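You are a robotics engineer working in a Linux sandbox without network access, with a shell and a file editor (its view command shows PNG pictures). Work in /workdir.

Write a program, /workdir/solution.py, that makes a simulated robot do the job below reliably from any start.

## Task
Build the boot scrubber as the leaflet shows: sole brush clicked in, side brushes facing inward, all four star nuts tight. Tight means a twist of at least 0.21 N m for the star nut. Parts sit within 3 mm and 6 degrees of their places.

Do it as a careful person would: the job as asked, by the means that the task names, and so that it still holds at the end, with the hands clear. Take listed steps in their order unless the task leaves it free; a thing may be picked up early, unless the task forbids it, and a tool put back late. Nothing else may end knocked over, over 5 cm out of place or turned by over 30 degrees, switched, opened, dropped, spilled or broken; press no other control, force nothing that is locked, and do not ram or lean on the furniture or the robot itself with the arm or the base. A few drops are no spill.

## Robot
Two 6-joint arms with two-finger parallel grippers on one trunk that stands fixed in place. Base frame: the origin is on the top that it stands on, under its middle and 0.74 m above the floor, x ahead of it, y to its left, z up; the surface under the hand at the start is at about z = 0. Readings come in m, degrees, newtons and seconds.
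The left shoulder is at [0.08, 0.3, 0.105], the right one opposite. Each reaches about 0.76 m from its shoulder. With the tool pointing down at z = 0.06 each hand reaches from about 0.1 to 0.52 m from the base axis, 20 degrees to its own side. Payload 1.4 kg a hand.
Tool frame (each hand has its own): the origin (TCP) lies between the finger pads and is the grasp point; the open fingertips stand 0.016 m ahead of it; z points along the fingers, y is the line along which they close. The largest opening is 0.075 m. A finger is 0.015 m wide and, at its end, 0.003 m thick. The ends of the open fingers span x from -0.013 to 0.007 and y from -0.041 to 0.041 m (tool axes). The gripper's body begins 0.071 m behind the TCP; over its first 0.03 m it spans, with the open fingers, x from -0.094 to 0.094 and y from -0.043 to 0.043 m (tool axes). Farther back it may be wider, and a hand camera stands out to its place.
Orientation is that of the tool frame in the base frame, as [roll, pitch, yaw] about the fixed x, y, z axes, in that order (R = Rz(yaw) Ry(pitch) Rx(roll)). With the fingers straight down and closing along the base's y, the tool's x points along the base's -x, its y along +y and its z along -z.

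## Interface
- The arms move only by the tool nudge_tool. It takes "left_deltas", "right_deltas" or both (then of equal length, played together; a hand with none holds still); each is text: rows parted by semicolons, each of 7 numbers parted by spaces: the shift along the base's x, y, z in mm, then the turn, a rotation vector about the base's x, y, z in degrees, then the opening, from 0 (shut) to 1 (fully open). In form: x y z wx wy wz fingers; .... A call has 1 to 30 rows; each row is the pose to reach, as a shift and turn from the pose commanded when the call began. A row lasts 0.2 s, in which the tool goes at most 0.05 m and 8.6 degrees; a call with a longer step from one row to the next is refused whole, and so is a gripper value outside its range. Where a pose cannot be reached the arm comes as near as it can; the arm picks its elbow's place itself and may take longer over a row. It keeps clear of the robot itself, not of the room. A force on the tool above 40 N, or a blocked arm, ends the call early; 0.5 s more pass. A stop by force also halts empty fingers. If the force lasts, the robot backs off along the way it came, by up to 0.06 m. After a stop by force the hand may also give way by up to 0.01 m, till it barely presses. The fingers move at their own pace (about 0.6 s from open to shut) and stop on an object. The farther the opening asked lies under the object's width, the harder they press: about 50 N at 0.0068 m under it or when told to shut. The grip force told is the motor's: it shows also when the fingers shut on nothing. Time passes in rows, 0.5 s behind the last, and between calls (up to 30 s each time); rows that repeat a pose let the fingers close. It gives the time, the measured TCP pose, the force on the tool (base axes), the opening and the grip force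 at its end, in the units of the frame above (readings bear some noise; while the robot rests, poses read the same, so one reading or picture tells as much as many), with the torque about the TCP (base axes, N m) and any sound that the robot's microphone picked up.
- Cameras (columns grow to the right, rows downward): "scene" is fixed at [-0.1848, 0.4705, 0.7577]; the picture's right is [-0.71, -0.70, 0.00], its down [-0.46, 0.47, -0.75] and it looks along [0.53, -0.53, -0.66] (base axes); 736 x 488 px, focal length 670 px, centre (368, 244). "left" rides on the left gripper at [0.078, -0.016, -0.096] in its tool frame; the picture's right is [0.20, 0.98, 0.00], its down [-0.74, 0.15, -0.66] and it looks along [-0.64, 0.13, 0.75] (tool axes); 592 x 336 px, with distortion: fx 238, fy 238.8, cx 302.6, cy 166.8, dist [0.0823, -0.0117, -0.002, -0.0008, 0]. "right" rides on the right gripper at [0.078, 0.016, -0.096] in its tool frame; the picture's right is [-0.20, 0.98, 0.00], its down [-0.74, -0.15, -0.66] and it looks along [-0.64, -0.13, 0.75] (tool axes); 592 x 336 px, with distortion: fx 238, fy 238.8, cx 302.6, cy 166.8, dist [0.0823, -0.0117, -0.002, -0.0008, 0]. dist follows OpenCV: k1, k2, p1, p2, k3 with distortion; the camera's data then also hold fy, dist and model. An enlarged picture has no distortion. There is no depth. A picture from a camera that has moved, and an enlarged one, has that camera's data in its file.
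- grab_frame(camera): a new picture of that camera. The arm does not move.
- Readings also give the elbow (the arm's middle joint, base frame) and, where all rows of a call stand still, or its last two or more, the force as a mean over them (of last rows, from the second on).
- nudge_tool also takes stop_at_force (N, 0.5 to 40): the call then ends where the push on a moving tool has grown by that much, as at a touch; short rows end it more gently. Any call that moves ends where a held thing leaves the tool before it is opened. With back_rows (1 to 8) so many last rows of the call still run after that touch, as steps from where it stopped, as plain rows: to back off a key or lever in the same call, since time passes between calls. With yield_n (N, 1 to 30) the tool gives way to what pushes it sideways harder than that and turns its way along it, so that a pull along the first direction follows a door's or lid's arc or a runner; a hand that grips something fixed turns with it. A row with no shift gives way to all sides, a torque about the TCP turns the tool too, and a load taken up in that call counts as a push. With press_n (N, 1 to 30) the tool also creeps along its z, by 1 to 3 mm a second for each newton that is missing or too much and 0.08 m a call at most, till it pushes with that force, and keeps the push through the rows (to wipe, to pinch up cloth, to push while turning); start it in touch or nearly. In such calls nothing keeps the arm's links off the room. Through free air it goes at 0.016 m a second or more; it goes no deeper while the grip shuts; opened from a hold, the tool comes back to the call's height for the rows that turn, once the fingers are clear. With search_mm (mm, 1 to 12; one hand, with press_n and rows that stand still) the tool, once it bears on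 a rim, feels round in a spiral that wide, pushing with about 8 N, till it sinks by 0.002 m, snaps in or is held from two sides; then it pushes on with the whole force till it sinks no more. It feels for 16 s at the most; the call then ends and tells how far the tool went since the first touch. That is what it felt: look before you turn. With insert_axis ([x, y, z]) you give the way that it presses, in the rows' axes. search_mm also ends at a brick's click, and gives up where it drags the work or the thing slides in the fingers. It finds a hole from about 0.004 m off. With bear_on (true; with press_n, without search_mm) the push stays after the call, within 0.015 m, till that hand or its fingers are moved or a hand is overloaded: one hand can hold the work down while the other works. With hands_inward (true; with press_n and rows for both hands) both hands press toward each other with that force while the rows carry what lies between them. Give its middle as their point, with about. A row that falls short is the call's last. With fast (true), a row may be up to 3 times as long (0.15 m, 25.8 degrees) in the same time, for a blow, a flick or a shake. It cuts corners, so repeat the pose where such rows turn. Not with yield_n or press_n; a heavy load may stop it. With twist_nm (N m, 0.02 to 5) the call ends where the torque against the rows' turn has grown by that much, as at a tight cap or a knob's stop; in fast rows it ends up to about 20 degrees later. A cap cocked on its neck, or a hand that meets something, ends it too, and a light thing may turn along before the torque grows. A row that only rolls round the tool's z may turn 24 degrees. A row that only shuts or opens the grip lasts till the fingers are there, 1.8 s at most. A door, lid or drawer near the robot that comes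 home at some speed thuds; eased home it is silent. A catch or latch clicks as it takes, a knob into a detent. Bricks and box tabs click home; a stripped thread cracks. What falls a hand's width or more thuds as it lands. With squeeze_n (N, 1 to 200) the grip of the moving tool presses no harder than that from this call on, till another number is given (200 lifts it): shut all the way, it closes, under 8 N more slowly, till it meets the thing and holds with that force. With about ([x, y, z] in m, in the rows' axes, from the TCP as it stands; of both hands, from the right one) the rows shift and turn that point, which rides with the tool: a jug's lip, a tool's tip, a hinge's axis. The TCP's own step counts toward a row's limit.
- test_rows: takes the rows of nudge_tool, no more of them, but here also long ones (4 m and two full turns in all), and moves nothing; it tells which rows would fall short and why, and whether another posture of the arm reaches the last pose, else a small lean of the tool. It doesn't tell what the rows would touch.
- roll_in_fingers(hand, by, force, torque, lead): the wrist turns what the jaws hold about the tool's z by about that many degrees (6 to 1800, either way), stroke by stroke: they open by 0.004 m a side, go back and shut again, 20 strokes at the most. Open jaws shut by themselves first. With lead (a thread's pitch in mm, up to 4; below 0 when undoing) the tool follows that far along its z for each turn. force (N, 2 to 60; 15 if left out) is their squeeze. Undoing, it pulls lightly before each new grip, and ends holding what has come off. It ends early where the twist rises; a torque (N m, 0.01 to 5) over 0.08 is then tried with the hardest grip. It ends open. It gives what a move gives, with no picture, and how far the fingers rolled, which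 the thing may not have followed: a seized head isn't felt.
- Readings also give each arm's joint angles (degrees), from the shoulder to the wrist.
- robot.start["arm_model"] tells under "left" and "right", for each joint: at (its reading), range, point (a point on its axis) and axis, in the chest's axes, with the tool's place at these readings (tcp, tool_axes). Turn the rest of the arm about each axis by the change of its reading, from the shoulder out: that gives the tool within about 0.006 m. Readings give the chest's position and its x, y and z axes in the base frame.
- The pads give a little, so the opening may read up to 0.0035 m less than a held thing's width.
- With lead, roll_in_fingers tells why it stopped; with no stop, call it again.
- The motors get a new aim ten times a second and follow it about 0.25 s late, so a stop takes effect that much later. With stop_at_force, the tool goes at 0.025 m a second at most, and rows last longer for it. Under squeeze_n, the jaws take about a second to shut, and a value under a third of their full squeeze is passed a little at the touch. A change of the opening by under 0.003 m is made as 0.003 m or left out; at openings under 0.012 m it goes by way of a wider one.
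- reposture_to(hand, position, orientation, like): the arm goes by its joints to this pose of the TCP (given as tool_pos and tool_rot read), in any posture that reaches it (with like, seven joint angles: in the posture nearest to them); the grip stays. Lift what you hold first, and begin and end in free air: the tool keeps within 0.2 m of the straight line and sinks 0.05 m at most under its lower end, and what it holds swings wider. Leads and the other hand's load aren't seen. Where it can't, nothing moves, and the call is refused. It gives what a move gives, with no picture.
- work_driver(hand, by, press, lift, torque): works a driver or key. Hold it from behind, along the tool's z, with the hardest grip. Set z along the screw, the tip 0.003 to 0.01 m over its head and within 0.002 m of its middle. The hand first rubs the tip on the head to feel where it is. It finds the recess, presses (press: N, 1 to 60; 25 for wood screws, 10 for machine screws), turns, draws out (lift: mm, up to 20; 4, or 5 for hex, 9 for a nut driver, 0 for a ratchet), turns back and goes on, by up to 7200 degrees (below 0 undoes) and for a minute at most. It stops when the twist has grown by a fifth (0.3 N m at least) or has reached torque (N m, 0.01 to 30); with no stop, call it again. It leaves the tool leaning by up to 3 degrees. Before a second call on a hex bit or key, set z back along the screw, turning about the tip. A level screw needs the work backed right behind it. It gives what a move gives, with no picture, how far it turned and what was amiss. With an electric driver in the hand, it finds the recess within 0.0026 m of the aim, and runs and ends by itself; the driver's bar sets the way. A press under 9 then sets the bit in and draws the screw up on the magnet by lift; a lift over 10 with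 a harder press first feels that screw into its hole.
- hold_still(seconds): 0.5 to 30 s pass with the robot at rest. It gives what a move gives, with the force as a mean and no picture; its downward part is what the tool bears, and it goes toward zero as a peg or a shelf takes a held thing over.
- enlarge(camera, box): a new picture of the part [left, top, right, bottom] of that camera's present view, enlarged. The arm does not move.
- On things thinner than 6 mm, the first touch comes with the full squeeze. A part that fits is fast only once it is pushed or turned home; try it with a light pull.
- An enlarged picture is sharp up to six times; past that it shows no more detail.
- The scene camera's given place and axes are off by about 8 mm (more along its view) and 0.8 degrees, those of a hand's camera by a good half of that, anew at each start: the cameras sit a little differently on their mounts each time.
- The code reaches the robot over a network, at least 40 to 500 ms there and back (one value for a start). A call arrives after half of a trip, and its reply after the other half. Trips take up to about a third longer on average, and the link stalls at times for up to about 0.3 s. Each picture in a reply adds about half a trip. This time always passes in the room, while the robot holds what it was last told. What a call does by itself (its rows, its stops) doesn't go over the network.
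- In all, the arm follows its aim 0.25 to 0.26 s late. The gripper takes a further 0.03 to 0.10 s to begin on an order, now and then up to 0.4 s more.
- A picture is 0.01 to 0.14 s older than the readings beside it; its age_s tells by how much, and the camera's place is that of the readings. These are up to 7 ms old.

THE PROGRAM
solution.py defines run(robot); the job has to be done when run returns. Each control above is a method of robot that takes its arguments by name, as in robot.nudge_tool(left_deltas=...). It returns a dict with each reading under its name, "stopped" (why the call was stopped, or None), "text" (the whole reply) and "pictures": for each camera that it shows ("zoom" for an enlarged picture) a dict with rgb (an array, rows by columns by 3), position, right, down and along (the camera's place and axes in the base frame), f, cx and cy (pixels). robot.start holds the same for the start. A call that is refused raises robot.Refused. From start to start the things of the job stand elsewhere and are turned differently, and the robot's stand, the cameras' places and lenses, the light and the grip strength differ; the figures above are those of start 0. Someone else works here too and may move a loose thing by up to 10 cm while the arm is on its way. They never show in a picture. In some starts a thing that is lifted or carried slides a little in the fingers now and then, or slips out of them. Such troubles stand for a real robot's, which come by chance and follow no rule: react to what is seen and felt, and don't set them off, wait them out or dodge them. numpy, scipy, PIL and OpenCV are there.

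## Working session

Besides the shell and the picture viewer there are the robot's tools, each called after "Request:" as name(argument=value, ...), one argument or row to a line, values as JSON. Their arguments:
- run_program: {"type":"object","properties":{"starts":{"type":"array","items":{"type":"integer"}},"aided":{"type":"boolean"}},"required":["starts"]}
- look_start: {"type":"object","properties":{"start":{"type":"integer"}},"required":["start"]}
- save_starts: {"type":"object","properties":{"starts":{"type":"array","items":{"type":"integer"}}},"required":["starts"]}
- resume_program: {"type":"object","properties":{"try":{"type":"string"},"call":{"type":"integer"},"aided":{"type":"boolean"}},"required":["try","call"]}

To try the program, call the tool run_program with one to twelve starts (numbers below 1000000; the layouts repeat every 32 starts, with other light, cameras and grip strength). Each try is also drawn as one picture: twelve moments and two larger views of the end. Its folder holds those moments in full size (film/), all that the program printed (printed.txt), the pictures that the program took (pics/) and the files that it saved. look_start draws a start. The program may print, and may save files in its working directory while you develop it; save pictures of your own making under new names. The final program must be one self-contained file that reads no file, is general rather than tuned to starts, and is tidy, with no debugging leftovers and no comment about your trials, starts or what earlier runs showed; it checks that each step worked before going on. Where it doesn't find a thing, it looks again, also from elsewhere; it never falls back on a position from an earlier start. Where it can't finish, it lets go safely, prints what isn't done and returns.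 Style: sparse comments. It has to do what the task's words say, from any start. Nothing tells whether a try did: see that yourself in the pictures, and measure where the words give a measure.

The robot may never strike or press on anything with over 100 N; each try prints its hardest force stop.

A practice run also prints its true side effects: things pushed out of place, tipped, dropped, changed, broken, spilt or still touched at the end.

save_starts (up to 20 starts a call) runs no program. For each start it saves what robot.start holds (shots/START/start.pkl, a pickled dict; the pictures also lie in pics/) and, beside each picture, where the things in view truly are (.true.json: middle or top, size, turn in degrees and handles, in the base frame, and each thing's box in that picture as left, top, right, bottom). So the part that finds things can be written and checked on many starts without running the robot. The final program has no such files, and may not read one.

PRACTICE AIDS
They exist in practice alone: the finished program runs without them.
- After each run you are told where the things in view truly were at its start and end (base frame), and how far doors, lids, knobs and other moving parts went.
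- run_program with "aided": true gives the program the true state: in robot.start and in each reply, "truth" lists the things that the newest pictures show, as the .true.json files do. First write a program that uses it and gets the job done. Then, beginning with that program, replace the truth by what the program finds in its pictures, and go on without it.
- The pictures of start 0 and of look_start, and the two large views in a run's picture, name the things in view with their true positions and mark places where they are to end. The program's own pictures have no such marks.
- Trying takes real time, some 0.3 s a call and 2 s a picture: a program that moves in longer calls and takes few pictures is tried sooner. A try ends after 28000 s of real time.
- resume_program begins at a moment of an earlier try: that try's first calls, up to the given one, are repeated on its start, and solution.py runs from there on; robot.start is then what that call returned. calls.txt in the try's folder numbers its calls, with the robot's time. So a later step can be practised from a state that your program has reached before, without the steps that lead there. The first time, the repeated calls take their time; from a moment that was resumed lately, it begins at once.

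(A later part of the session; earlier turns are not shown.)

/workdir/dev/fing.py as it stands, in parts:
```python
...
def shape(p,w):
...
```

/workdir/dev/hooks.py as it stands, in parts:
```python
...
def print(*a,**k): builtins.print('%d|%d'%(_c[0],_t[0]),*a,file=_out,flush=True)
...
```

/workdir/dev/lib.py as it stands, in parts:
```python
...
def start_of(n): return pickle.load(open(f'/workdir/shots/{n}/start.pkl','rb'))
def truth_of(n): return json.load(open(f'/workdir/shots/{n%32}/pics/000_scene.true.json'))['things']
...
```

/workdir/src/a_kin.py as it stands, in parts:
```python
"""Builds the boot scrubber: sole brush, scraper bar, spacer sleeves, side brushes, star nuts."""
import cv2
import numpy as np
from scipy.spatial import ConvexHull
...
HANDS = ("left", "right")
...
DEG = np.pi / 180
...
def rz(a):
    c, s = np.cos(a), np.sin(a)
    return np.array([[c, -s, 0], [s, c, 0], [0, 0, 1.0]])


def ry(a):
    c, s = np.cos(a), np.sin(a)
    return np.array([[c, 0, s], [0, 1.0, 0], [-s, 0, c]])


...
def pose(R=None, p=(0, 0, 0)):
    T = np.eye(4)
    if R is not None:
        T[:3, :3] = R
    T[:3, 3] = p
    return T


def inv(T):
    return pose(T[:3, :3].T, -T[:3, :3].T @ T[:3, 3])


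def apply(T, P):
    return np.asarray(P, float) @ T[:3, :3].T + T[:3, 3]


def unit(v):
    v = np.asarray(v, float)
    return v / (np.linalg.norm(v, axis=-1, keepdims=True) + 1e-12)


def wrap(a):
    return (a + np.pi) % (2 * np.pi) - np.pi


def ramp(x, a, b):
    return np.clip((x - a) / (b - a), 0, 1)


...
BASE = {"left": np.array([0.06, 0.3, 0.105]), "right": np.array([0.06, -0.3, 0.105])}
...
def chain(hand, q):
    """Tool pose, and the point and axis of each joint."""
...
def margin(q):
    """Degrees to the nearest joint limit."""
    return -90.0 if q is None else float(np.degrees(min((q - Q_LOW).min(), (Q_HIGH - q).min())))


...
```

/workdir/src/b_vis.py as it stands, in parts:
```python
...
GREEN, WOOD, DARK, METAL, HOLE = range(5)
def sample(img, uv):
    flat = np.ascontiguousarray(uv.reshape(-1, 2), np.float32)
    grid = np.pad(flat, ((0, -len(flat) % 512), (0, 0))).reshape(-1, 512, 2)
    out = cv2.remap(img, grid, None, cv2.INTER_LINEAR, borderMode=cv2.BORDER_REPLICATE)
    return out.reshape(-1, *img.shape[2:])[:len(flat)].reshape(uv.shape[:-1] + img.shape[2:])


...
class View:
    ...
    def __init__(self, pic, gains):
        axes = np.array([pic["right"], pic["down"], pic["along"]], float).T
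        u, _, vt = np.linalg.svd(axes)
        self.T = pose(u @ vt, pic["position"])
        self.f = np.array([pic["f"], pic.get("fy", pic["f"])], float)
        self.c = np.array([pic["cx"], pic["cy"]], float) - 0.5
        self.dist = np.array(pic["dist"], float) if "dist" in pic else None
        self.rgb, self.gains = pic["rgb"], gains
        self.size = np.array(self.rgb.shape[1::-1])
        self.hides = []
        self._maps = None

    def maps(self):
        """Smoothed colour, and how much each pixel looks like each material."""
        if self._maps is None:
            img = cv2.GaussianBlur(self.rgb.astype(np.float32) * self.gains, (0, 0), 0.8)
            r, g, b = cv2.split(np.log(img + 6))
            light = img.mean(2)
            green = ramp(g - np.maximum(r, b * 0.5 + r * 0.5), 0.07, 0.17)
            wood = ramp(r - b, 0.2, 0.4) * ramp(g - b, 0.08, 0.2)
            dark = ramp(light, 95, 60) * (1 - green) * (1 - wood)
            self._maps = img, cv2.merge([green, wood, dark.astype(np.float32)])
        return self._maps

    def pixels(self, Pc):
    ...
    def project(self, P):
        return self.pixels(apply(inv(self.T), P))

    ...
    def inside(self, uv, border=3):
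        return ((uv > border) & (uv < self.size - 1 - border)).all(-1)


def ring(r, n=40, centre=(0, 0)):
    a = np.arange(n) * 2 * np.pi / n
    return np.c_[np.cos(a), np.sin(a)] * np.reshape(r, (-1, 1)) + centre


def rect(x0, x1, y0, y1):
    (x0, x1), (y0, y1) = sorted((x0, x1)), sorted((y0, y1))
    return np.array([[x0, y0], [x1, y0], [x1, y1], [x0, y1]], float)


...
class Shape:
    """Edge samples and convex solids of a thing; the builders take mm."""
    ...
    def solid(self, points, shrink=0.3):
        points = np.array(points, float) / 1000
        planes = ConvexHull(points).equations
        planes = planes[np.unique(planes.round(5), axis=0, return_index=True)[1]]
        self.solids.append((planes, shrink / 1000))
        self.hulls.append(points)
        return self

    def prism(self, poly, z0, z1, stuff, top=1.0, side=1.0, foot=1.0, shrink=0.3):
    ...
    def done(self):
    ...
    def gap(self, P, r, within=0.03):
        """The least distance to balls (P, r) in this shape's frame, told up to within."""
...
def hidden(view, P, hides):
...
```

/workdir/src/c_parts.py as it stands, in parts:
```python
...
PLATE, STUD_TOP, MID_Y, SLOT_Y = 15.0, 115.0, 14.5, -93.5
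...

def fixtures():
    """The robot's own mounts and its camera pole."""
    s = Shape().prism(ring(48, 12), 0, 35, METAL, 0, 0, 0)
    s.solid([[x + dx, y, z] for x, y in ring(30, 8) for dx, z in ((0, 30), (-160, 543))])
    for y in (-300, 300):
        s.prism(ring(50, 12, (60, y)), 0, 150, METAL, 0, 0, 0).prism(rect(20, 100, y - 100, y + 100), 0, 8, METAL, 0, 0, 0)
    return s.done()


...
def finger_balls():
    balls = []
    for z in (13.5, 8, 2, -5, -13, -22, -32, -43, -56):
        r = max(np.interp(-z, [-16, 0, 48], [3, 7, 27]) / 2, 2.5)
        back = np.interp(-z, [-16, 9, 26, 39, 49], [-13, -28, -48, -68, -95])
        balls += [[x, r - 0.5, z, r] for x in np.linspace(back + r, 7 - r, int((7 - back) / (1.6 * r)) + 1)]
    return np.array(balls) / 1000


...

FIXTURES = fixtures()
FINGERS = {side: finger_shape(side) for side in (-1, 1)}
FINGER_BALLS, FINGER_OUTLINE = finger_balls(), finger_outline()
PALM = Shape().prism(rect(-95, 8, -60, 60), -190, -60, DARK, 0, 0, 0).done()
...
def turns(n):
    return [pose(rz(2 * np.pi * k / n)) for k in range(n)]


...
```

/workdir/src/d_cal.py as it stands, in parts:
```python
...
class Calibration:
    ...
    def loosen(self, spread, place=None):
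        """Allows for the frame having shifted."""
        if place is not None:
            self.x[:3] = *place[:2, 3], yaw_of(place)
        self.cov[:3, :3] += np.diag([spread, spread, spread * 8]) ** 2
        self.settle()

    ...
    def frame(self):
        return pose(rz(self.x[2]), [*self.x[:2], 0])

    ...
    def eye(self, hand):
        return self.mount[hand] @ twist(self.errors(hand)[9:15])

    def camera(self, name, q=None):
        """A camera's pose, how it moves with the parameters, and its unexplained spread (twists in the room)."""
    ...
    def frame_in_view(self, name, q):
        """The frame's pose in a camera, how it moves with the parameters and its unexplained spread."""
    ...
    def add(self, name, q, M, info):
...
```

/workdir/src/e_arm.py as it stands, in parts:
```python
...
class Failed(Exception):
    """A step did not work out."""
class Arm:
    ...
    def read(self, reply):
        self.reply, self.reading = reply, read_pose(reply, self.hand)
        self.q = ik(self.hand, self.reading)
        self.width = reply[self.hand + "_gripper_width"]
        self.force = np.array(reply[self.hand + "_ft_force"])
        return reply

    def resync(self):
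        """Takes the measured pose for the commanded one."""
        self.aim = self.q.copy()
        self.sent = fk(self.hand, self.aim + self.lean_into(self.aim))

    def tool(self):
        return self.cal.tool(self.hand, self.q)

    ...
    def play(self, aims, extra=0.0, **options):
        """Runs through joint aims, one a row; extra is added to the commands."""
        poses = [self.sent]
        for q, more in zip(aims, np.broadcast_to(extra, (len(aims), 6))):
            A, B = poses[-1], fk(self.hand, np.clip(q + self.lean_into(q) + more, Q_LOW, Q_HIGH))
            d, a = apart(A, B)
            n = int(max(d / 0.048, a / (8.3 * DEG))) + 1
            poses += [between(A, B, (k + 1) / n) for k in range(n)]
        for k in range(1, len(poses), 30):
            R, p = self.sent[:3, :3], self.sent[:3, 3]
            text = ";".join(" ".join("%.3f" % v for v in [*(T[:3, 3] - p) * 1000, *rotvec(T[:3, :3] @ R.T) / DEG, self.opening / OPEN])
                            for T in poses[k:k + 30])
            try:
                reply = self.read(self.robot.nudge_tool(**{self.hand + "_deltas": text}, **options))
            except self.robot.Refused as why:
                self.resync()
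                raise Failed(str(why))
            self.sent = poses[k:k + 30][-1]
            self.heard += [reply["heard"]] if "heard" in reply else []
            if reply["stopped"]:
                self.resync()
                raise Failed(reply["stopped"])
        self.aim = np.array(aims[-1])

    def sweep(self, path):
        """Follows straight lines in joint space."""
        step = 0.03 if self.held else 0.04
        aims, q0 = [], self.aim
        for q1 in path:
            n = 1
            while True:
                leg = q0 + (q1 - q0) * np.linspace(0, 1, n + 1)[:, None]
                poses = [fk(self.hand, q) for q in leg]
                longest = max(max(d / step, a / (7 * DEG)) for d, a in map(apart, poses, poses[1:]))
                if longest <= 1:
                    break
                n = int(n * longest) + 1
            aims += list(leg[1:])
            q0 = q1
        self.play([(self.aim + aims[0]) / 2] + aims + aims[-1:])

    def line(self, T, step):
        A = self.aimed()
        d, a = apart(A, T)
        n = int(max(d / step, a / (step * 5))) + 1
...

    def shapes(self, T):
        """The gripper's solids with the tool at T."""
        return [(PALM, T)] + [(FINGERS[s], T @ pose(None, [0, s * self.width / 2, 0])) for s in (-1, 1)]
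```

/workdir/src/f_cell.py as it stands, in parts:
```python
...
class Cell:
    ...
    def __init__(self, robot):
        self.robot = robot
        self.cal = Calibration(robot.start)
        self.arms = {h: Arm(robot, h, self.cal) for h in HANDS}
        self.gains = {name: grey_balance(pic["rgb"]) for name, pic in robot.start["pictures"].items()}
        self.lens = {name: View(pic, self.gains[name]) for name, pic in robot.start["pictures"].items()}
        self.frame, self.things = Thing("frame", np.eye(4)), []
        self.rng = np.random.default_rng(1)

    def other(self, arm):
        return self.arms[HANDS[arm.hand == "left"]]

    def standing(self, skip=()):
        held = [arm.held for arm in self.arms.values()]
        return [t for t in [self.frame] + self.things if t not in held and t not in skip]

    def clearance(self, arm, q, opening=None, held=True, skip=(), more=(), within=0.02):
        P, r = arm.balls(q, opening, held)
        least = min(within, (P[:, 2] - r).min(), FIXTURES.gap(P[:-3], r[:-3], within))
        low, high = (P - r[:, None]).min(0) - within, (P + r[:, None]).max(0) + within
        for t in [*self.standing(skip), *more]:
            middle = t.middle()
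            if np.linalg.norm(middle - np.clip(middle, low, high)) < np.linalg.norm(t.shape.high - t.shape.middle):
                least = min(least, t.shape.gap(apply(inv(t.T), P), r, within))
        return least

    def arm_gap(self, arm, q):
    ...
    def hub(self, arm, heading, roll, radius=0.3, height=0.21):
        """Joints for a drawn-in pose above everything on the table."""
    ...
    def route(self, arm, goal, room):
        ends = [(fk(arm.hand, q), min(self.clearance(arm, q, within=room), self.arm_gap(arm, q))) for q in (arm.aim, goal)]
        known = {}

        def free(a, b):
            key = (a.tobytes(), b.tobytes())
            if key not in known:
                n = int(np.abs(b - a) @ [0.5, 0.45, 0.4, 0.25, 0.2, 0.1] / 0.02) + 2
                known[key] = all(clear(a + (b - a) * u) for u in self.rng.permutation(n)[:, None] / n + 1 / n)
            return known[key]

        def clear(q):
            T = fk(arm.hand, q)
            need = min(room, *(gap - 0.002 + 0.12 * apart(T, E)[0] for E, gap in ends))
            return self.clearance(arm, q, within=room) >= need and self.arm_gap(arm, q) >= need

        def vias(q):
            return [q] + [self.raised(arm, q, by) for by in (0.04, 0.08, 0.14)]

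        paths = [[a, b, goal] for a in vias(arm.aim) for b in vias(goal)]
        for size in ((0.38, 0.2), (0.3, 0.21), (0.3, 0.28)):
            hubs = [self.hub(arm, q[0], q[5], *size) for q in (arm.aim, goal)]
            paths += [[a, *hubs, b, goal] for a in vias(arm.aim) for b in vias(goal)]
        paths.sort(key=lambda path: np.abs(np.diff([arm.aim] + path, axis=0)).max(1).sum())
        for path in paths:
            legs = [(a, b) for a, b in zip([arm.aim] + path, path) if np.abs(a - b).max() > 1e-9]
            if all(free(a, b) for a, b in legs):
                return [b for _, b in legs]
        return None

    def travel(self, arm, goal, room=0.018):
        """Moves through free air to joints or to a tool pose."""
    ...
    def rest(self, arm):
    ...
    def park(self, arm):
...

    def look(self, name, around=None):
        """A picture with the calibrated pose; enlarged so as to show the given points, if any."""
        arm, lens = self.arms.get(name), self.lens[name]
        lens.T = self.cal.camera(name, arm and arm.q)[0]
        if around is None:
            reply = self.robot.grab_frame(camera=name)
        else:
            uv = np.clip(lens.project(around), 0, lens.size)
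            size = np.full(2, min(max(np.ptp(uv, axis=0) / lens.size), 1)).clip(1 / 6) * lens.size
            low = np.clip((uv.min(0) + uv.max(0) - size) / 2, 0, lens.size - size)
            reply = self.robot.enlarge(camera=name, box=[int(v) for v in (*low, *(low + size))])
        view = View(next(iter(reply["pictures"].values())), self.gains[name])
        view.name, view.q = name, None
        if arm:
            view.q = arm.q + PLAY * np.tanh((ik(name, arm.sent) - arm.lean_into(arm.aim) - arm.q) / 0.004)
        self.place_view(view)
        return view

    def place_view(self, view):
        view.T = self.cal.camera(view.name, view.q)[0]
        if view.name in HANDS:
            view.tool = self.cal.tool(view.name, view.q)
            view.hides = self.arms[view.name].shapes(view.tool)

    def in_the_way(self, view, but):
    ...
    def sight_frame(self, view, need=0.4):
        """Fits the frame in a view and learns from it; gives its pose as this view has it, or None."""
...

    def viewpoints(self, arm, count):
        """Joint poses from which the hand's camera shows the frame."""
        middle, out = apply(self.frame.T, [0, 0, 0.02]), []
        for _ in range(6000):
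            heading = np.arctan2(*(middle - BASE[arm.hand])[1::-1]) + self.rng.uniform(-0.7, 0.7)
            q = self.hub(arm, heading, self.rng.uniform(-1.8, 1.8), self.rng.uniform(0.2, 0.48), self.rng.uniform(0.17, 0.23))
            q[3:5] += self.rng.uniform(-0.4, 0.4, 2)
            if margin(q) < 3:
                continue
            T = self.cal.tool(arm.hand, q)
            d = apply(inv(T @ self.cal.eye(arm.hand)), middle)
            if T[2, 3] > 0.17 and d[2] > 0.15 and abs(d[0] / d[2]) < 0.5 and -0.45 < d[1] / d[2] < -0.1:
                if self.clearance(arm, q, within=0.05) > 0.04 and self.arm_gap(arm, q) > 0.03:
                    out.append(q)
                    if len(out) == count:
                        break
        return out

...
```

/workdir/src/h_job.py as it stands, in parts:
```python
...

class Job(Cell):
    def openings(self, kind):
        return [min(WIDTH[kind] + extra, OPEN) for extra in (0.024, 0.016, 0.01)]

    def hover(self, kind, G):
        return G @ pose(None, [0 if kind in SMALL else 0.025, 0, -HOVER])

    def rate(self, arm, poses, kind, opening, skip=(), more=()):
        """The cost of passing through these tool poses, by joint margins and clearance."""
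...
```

View /workdir/dev/v/out.png

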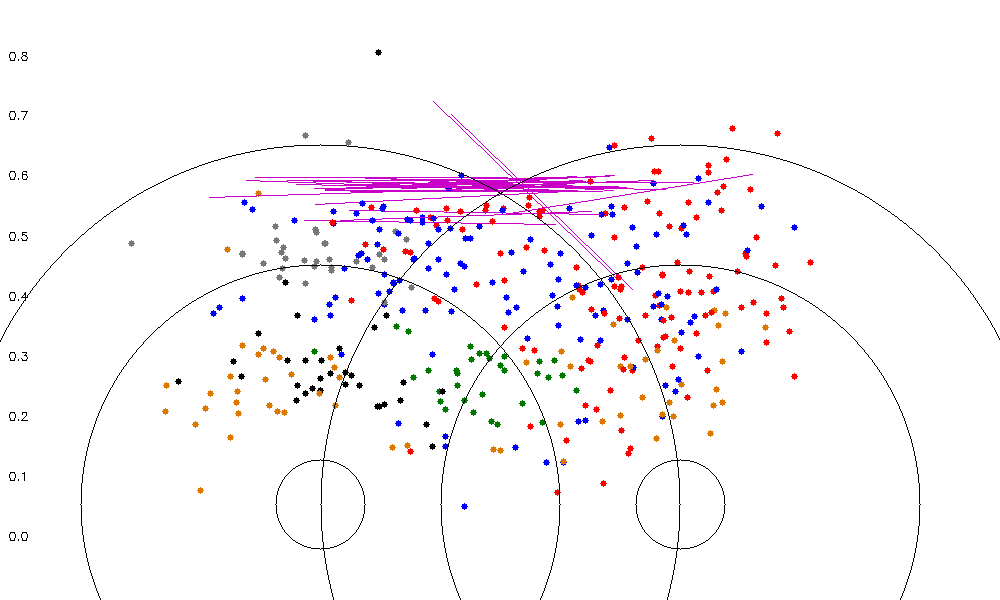

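```bash
cd /workdir && python3 - <<'EOF'
import re
def sub(f,a,b,n=1):
    s=open(f).read();assert a in s,(f,a);open(f,'w').write(s.replace(a,b,n))
sub('src/a_kin.py','import cv2\n','from functools import lru_cache\n\nimport cv2\n')
# cached maps
sub('src/b_vis.py','''        self._maps = None

    def maps(self):
        """Smoothed colour, and how much each pixel looks like each material."""
        if self._maps is None:
            img = cv2.GaussianBlur(self.rgb.astype(np.float32) * self.gains, (0, 0), 0.8)
            r, g, b = cv2.split(np.log(img + 6))
            light = img.mean(2)
            green = ramp(g - np.maximum(r, b * 0.5 + r * 0.5), 0.07, 0.17)
            wood = ramp(r - b, 0.2, 0.4) * ramp(g - b, 0.08, 0.2)
            dark = ramp(light, 95, 60) * (1 - green) * (1 - wood)
            self._maps = img, cv2.merge([green, wood, dark.astype(np.float32)])
        return self._maps
''','''
    @lru_cache(maxsize=8)
    def maps(self):
        """Smoothed colour, and how much each pixel looks like each material."""
        img = cv2.GaussianBlur(self.rgb.astype(np.float32) * self.gains, (0, 0), 0.8)
        r, g, b = cv2.split(np.log(img + 6))
        green = ramp(g - np.maximum(r, b * 0.5 + r * 0.5), 0.07, 0.17)
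        wood = ramp(r - b, 0.2, 0.4) * ramp(g - b, 0.08, 0.2)
        dark = ramp((img[..., 0] + img[..., 1] + img[..., 2]) / 3, 95, 60) * (1 - green) * (1 - wood)
        return img, cv2.merge([green, wood, dark])
''')
sub('src/c_parts.py','''def fixtures():
    """The robot's own mounts and its camera pole."""
    s = Shape().prism(ring(48, 12), 0, 35, METAL, 0, 0, 0)
    s.solid([[x + dx, y, z] for x, y in ring(30, 8) for dx, z in ((0, 30), (-160, 543))])
    for y in (-300, 300):
        s.prism(ring(50, 12, (60, y)), 0, 150, METAL, 0, 0, 0).prism(rect(20, 100, y - 100, y + 100), 0, 8, METAL, 0, 0, 0)
    return s.done()
''','''def fixtures(guard):
    """The robot's own mounts and its camera pole; guard is the room that it keeps round them."""
    s = Shape().prism(ring(48 + guard / 3, 12), 0, 35 + guard / 3, METAL, 0, 0, 0)
    s.solid([[x + dx, y, z] for x, y in ring(30 + guard * 0.7, 8) for dx, z in ((0, 30), (-160, 543))])
    for y in (-300, 300):
        s.prism(ring(50 + guard, 12, (60, y)), 0, 150 + guard, METAL, 0, 0, 0)
        s.prism(rect(20, 100, y - 100, y + 100), 0, 8, METAL, 0, 0, 0)
    return s.done()
''')
sub('src/c_parts.py','''    for z in (13.5, 8, 2, -5, -13, -22, -32, -43, -56):
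        r = max(np.interp(-z, [-16, 0, 48], [3, 7, 27]) / 2, 2.5)
        back = np.interp(-z, [-16, 9, 26, 39, 49], [-13, -28, -48, -68, -95])
''','''    for z in (12, 7, 1, -6, -14, -23, -33, -44, -56):
        r = max(np.interp(-z, [-15, -1, 14, 42, 48], [3, 5, 8, 20, 27]) / 2, 2.5)
        back = np.interp(-z, [-14, -1, 26, 39, 49], [-5, -16, -44, -66, -95])
''')
sub('src/c_parts.py','FIXTURES = fixtures()\n','FIXTURES, GUARDED = fixtures(0), fixtures(20)\nLIMB = Shape().prism(ring(45, 6), -45, 310, METAL, 0, 0, 0).done()\n')
sub('src/e_arm.py','''            if reply["stopped"]:
                self.resync()
                raise Failed(reply["stopped"])
''','''            trouble = reply["stopped"] or next((key for key in reply if "out of reach" in key), None)
            if trouble:
                self.resync()
                raise Failed(trouble)
''')
sub('src/e_arm.py','''        self.play([(self.aim + aims[0]) / 2] + aims + aims[-1:])
''','''        self.play([(self.aim + aims[0]) / 2] + aims + aims[-1:])
        if np.abs(self.q - self.aim).max() > 3 * DEG:
            self.resync()
            raise Failed("the %s arm didn't get there" % self.hand)
''')
sub('src/e_arm.py','''    def shapes(self, T):
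        """The gripper's solids with the tool at T."""
        return [(PALM, T)] + [(FINGERS[s], T @ pose(None, [0, s * self.width / 2, 0])) for s in (-1, 1)]
''','''    def shapes(self, q, width):
        """The arm's solids with their poses."""
        T, points = self.cal.tool(self.hand, q), chain(self.hand, q)[1]
        out = [(PALM, T)] + [(FINGERS[s], T @ pose(None, [0, s * width / 2, 0])) for s in (-1, 1)]
        for a, b in (points[1:3], points[2:4]):
            out.append((LIMB, pose(rz(np.arctan2(*(b - a)[1::-1])) @ ry(np.arccos(unit(b - a)[2])), a)))
        return out
''')
f='src/f_cell.py'
sub(f,'''        self.rng = np.random.default_rng(1)
''','''        self.rng = np.random.default_rng(1)
        self.leash = 0.33
        self.views = []
''')
sub(f,'''        least = min(within, (P[:, 2] - r).min(), FIXTURES.gap(P[:-3], r[:-3], within))
''','''        outward = np.linalg.norm(P[:, :2] - BASE[arm.hand][:2], axis=1) + r
        least = min((P[:, 2] - r + 0.006 * (r < 0.003)).min(), GUARDED.gap(P[:-3], r[:-3], within), self.leash + within - outward.max())
''')
sub(f,'''        for size in ((0.38, 0.2), (0.3, 0.21), (0.3, 0.28)):''','''        for size in ((0.38, 0.2), (0.3, 0.21), (0.24, 0.22), (0.28, 0.3)):''')
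sub(f,'''        view.name, view.q = name, None
        if arm:''','''        view.name, view.q = name, None
        view.arms = {h: (a.q, a.width) for h, a in self.arms.items()}
        if arm:''')
sub(f,'''        if view.name in HANDS:
            view.tool = self.cal.tool(view.name, view.q)
            view.hides = self.arms[view.name].shapes(view.tool)
''','''        view.hides = [(FIXTURES, np.eye(4))] + [s for h, state in view.arms.items() for s in self.arms[h].shapes(*state)]
        if view.name in HANDS:
            view.tool = self.cal.tool(view.name, view.q)
''')
s=open(f).read();s=s[:s.index('    def viewpoints')]+'''    def viewpoints(self, arm, count, headings, good=lambda C: True):
        """Random joint poses above everything on the table, with their camera poses."""
        out = []
        for _ in range(8000):
            draw = self.rng.uniform
            q = self.hub(arm, draw(*headings), draw(-1.8, 1.8), draw(0.18, min(self.leash - 0.05, 0.48)), draw(0.17, 0.24))
            q[3:5] += draw(-0.4, 0.4), draw(-0.6, 0.6)
            if margin(q) < 3:
                continue
            T = self.cal.tool(arm.hand, q)
            C = T @ self.cal.eye(arm.hand)
            if T[2, 3] > 0.17 and good(C) and self.clearance(arm, q, within=0.04) > 0.035 and self.arm_gap(arm, q) > 0.03:
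                out.append((q, C))
                if len(out) == count:
                    break
        return out

    def calibrate(self, arm, wanted):
        """Shows the frame to a hand's camera from the poses that tell most about the arm."""
        middle = apply(self.frame.T, [0, 0, 0.02])

        def shows(C):
            x, y, z = apply(inv(C), middle)
            return z > 0.15 and abs(x / z) < 0.5 and -0.45 < y / z < -0.1

        def gain(q):
            M, J, noise = self.cal.frame_in_view(arm.hand, q)
            blur = np.diag([0.001] * 3 + [0.006] * 3) ** 2 * np.linalg.norm(M[:3, 3]) ** 2 + noise
            return np.linalg.slogdet(np.eye(6) + np.linalg.solve(blur, J @ self.cal.cov @ J.T))[1] - 0.8 * np.abs(q - arm.aim).max()

        heading = np.arctan2(*(middle - BASE[arm.hand])[1::-1])
        poses, good = [q for q, _ in self.viewpoints(arm, 60, (heading - 0.7, heading + 0.7), shows)], 0
        for _ in range(min(wanted + 4, len(poses))):
            if good < wanted and self.visit(arm, poses.pop(int(np.argmax([gain(q) for q in poses])))):
                good += self.sight_frame(self.views[-1]) is not None
        return good

    def visit(self, arm, q):
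        """Goes there and keeps a picture."""
        try:
            self.travel(arm, q, 0.03)
        except Failed:
            return False
        self.views.append(self.look(arm.hand))
        return True
'''
open(f,'w').write(s)
EOF
cat > src/g_survey.py <<'EOF'


# ---------------------------------------------------------------- finding things

CELL = 0.003
GRID = np.stack(np.meshgrid(np.arange(300) * CELL, np.arange(-260, 260) * CELL, indexing="ij"), -1)


def level(z, every=1):
    xy = GRID[every // 2::every, every // 2::every]
    return np.dstack([xy, np.full(xy.shape[:2], z)])


def sightliness(view, points, hides=()):
    """How well a view shows these points, from 0 to 1."""
    P = points.reshape(-1, 3)
    Pc = apply(inv(view.T), P)
    ok = (Pc[:, 2] > 0.03) & view.inside(view.pixels(Pc))
    ok[ok] = ~hidden(view, P[ok], [*view.hides, *hides])
    far = np.linalg.norm(Pc, axis=1)
    worth = np.minimum(view.f[0] / far / 700, 1) ** 2 * ramp((view.T[2, 3] - P[:, 2]) / far, 0.2, 0.6)
    return (ok * worth).reshape(points.shape[:-1])


def plan_view(views, z, feature, hides=()):
    """The mean of a picture feature over the plane at height z, and how well each place is seen."""
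    total, weight = 0, 0.02
    for view in views:
        w = cv2.resize(sightliness(view, level(z, 4), hides), GRID.shape[1::-1])
        total, weight = total + w * sample(feature(view), view.project(level(z))), weight + w
    return total / weight, weight


def peaks(score, count, spacing, floor):
    score = score.copy()
    for _ in range(count):
        i, j = np.unravel_index(score.argmax(), score.shape)
        if score[i, j] < floor:
            return
        cv2.circle(score, (int(j), int(i)), int(spacing / CELL), -1, -1)
        yield i, j


def rectangles(plan, half, count, floor=0.1):
    """The poses at which a rectangle covers most of a plan view and leaves its rim bare."""
    n = int(np.hypot(*half) / CELL) + 6
    xy = np.stack(np.meshgrid(*[np.arange(-n, n + 1) * CELL] * 2, indexing="ij"), -1)
    yaws, scores = np.arange(0, np.pi, np.pi / 60), []
    for yaw in yaws:
        out = (np.abs(xy @ rz(yaw)[:2, :2]) - half).max(2)
        inner, rim = out < 0, (out > 0.003) & (out < 0.015)
        scores.append(cv2.filter2D(plan.astype(np.float32), -1, inner / inner.sum() - rim / rim.sum()))
    best = np.argmax(scores, 0)
    return [pose(rz(yaws[best[at]]), [*GRID[at], 0]) for at in peaks(np.max(scores, 0), count, 0.025, floor)]


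def around(point, size):
    return point + np.vstack([np.eye(3), -np.eye(3)]) * size


class Survey(Cell):
    def find_frame(self, view):
        plan, weight = plan_view([view], PLATE / 1000, lambda v: v.maps()[1][..., GREEN])
        plan = np.where(weight > 0.03, plan * weight / np.maximum(weight - 0.02, 0.01), 0.3)
        places = rectangles(plan, (0.122, 0.114), 1, 0.3)
        if not places:
            return False
        if view.name == "scene":
            view = self.look("scene", around(places[0][:3, 3], 0.17))
        spread = [0.02, 0.02, 0.012, 0.02, 0.02, 0.1] if view.name == "scene" else [0.03, 0.03, 0.03, 0.06, 0.06, 0.15]
        fits = [Fit([view], self.frame.shape, places[0] @ S, spread, [0.02, 0.012, 0.008, 0.005, 0.003, 0.002, 0.001, 0.001]) for S in turns(4)]
        second, best = sorted(fits, key=lambda fit: fit.support)[-2:]
        if best.support < max(0.4, second.support + 0.08):
            return False
        self.cal.loosen(0.05, best.T)
        self.cal.add(view.name, view.q, inv(view.T) @ best.T, best.info)
        self.frame.T = self.cal.frame()
        return True

    def locate_frame(self):
        if self.find_frame(self.look("scene")):
            return
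        for heading in (0.8, 0.3, 1.1, -0.1):
            for arm in self.arms.values():
                self.park(self.other(arm))
                if self.visit(arm, self.hub(arm, -arm.side * heading, 0, 0.24, 0.2)):
                    if self.find_frame(self.views[-1]) or self.find_frame(self.look("scene")):
                        return
        raise Failed("the frame isn't to be seen")

    def solids(self, skip=()):
        return [(t.shape, t.T) for t in self.standing(skip)]

    def overview(self):
        """Keeps enlarged pictures of the scene camera's whole view."""
        for row in range(3):
            for column in range(3):
                box = (np.array([column, row, column, row]) * 0.3 + [0, 0, 0.4, 0.4]) * np.tile(self.lens["scene"].size, 2)
                self.lens["scene"].T = self.cal.camera("scene")[0]
                uv = self.lens["scene"].project(level(0, 10)[self.in_reach(level(0, 10)) > 0.2])
                if ((uv > box[:2]) & (uv < box[2:])).all(1).sum() > 25:
                    self.views.append(self.look("scene", box=box))

    def in_reach(self, P):
        """How likely it is that a part lies at these points."""
        r = np.min([np.linalg.norm(P[..., :2] - BASE[h][:2], axis=-1) for h in HANDS], 0)
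        return ramp(r, 0.82, 0.55) * ramp(r, 0.08, 0.12) * ramp(np.abs(P[..., 1]), 0.78, 0.55) * ramp(P[..., 0], 0, 0.12)

    def cover(self, arm, count):
        """Looks where the pictures so far show the least."""
        P, lens, solids = level(0.015, 8).reshape(-1, 3), self.lens[arm.hand], self.solids()
        wanted = self.in_reach(P)
        for t in self.standing():
            Q = apply(inv(t.T), P)
            wanted *= (np.maximum(t.shape.low - Q, Q - t.shape.high)[:, :2].max(1) > 0) | (t.kind == "board")
        wanted *= np.exp(-sum(sightliness(view, P, solids) for view in self.views))
        options = []
        for q, lens.T in self.viewpoints(arm, 80, sorted(np.array([-1.4, 1.2]) * arm.side)):
            lens.hides = arm.shapes(q, arm.width)[:3]
            options.append((q, sightliness(lens, P)))
        for _ in range(min(count, len(options))):
            q, seen = options.pop(int(np.argmax([seen @ wanted / (3 + np.abs(q - arm.aim).max()) for q, seen in options])))
            if self.visit(arm, q):
                wanted *= np.exp(-(seen + sightliness(self.views[-1], P, solids)) / 2)
EOF
python3 - <<'EOF'
def sub(f,a,b,n=1):
    s=open(f).read();assert a in s,(f,a);open(f,'w').write(s.replace(a,b,n))
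f='/workdir/src/f_cell.py'
sub(f,'''    def look(self, name, around=None):
        """A picture with the calibrated pose; enlarged so as to show the given points, if any."""
        arm, lens = self.arms.get(name), self.lens[name]
        lens.T = self.cal.camera(name, arm and arm.q)[0]
        if around is None:
            reply = self.robot.grab_frame(camera=name)
        else:
            uv = np.clip(lens.project(around), 0, lens.size)
            size = np.full(2, min(max(np.ptp(uv, axis=0) / lens.size), 1)).clip(1 / 6) * lens.size
            low = np.clip((uv.min(0) + uv.max(0) - size) / 2, 0, lens.size - size)
            reply = self.robot.enlarge(camera=name, box=[int(v) for v in (*low, *(low + size))])
''','''    def look(self, name, points=None, box=None):
        """A picture with the calibrated pose; enlarged to a box, or so as to show the given points."""
        arm, lens = self.arms.get(name), self.lens[name]
        if points is not None:
            lens.T = self.cal.camera(name, arm and arm.q)[0]
            uv = np.clip(lens.project(points), 0, lens.size)
            size = np.clip(max(np.ptp(uv, axis=0) / lens.size), 1 / 6, 1) * lens.size
            low = np.clip((uv.min(0) + uv.max(0) - size) / 2, 0, lens.size - size)
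            box = *low, *(low + size)
        if box is None:
            reply = self.robot.grab_frame(camera=name)
        else:
            reply = self.robot.enlarge(camera=name, box=[int(v) for v in box])
''')
sub('/workdir/src/h_job.py','class Job(Cell)','class Job(Survey)')
EOF
cat > dev/fr.py <<'EOF'
exec(open('/workdir/dev/lib.py').read())
for n in range(32):
    class R:
        start=start_of(n)
        def grab_frame(camera): return {'pictures':{camera:R.start['pictures'][camera]}}
        def enlarge(camera,box): return {'pictures':{camera:R.start['pictures'][camera]}}
    job=Job(R);t=time.time();fits=[]
    _F=Fit
    class Fit(_F):
        def __init__(s,*a,**k): super().__init__(*a,**k);fits.append(s.support)
    ok=job.find_frame(job.look('scene'));Fit=_F
    f=[t for t in truth_of(n) if t['name']=='scrubber frame'][0]
    print(n,ok,np.array(fits),(job.frame.T[:2,3]-f['centre'][:2])*1000,'%.1f'%(wrap(job.cal.x[2]-f['yaw']*DEG)/DEG),'%.1fs'%(time.time()-t),[len(job.route(a,job.rest(a),.018) or []) for a in job.arms.values()])
EOF
python3 dev/fr.py
```

```text
0 True [0.7  0.27 0.38 0.27] [8.99 8.18] 1.0 0.7s [1, 1]
1 True [0.35 0.33 0.59 0.24] [  4.89 -11.87] 0.2 0.6s [1, 1]
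2 True [0.7  0.26 0.39 0.28] [  6.01 -12.17] -0.3 0.6s [1, 1]
3 True [0.3  0.3  0.6  0.16] [ 1.03 10.81] -0.3 0.7s [1, 1]
4 True [0.34 0.29 0.53 0.21] [-13.94 -18.55] 0.1 0.6s [1, 1]
5 True [0.36 0.3  0.68 0.27] [ 1.61 -2.23] 0.2 0.6s [1, 1]
6 False [] [-291.    1.] -102.0 0.4s [1, 1]
7 True [0.69 0.26 0.33 0.29] [-1.49 -0.14] 0.4 0.6s [1, 1]
8 True [0.64 0.21 0.35 0.24] [10.33 -2.97] -0.1 0.6s [1, 1]
9 True [0.33 0.28 0.67 0.22] [6.49 7.53] 0.0 0.7s [1, 1]
10 True [0.32 0.35 0.67 0.26] [10.17 -0.24] -0.5 0.7s [1, 1]
11 True [0.33 0.3  0.69 0.32] [ 9.06 11.87] -0.7 0.6s [1, 1]
12 True [0.71 0.22 0.34 0.26] [-1.43  4.62] 0.4 0.6s [1, 1]
13 True [0.72 0.27 0.45 0.32] [ 2.16 -8.19] -0.9 0.7s [1, 1]
14 True [0.68 0.29 0.3  0.32] [-9.65 -1.54] -0.2 0.7s [1, 1]
15 True [0.3  0.28 0.61 0.24] [-9.2   4.91] 1.0 0.6s [1, 1]
16 True [0.33 0.46 0.26 0.62] [14.42 -5.18] 0.4 0.7s [1, 1]
17 True [0.69 0.23 0.32 0.29] [27.24 -4.64] -0.3 0.7s [1, 1]
18 True [0.3  0.26 0.65 0.24] [-9.51 -3.29] 1.1 0.7s [1, 1]
19 True [0.38 0.24 0.67 0.26] [ 5.77 -3.89] -1.0 0.7s [1, 1]
20 False [] [-311.  -22.] 93.0 0.4s [1, 1]
21 True [0.36 0.33 0.74 0.33] [ 1.09 10.25] 0.7 0.7s [1, 1]
22 True [0.35 0.3  0.69 0.33] [7.81 8.82] -0.1 0.7s [1, 1]
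23 True [0.35 0.29 0.68 0.31] [ 24.29 -15.24] -1.5 0.7s [1, 1]
24 True [0.36 0.3  0.7  0.32] [-1.59  8.15] -0.4 0.7s [1, 1]
25 True [0.41 0.3  0.69 0.19] [-10.48  11.13] 0.5 0.7s [1, 1]
26 True [0.67 0.26 0.37 0.29] [ 5.25 -7.73] 0.5 0.7s [1, 1]
27 True [0.64 0.25 0.35 0.26] [2.21 3.31] 0.6 0.7s [1, 1]
28 True [0.65 0.25 0.34 0.23] [ 0.52 -0.14] -0.4 0.7s [1, 1]
29 True [0.33 0.37 0.74 0.32] [ 4.48 11.69] 0.6 0.7s [1, 1]
30 True [0.32 0.24 0.61 0.23] [ 2.66 -1.79] 0.1 0.7s [1, 1]
31 True [0.31 0.25 0.6  0.24] [-7.14  0.06] -0.2 0.7s [1, 1]
```

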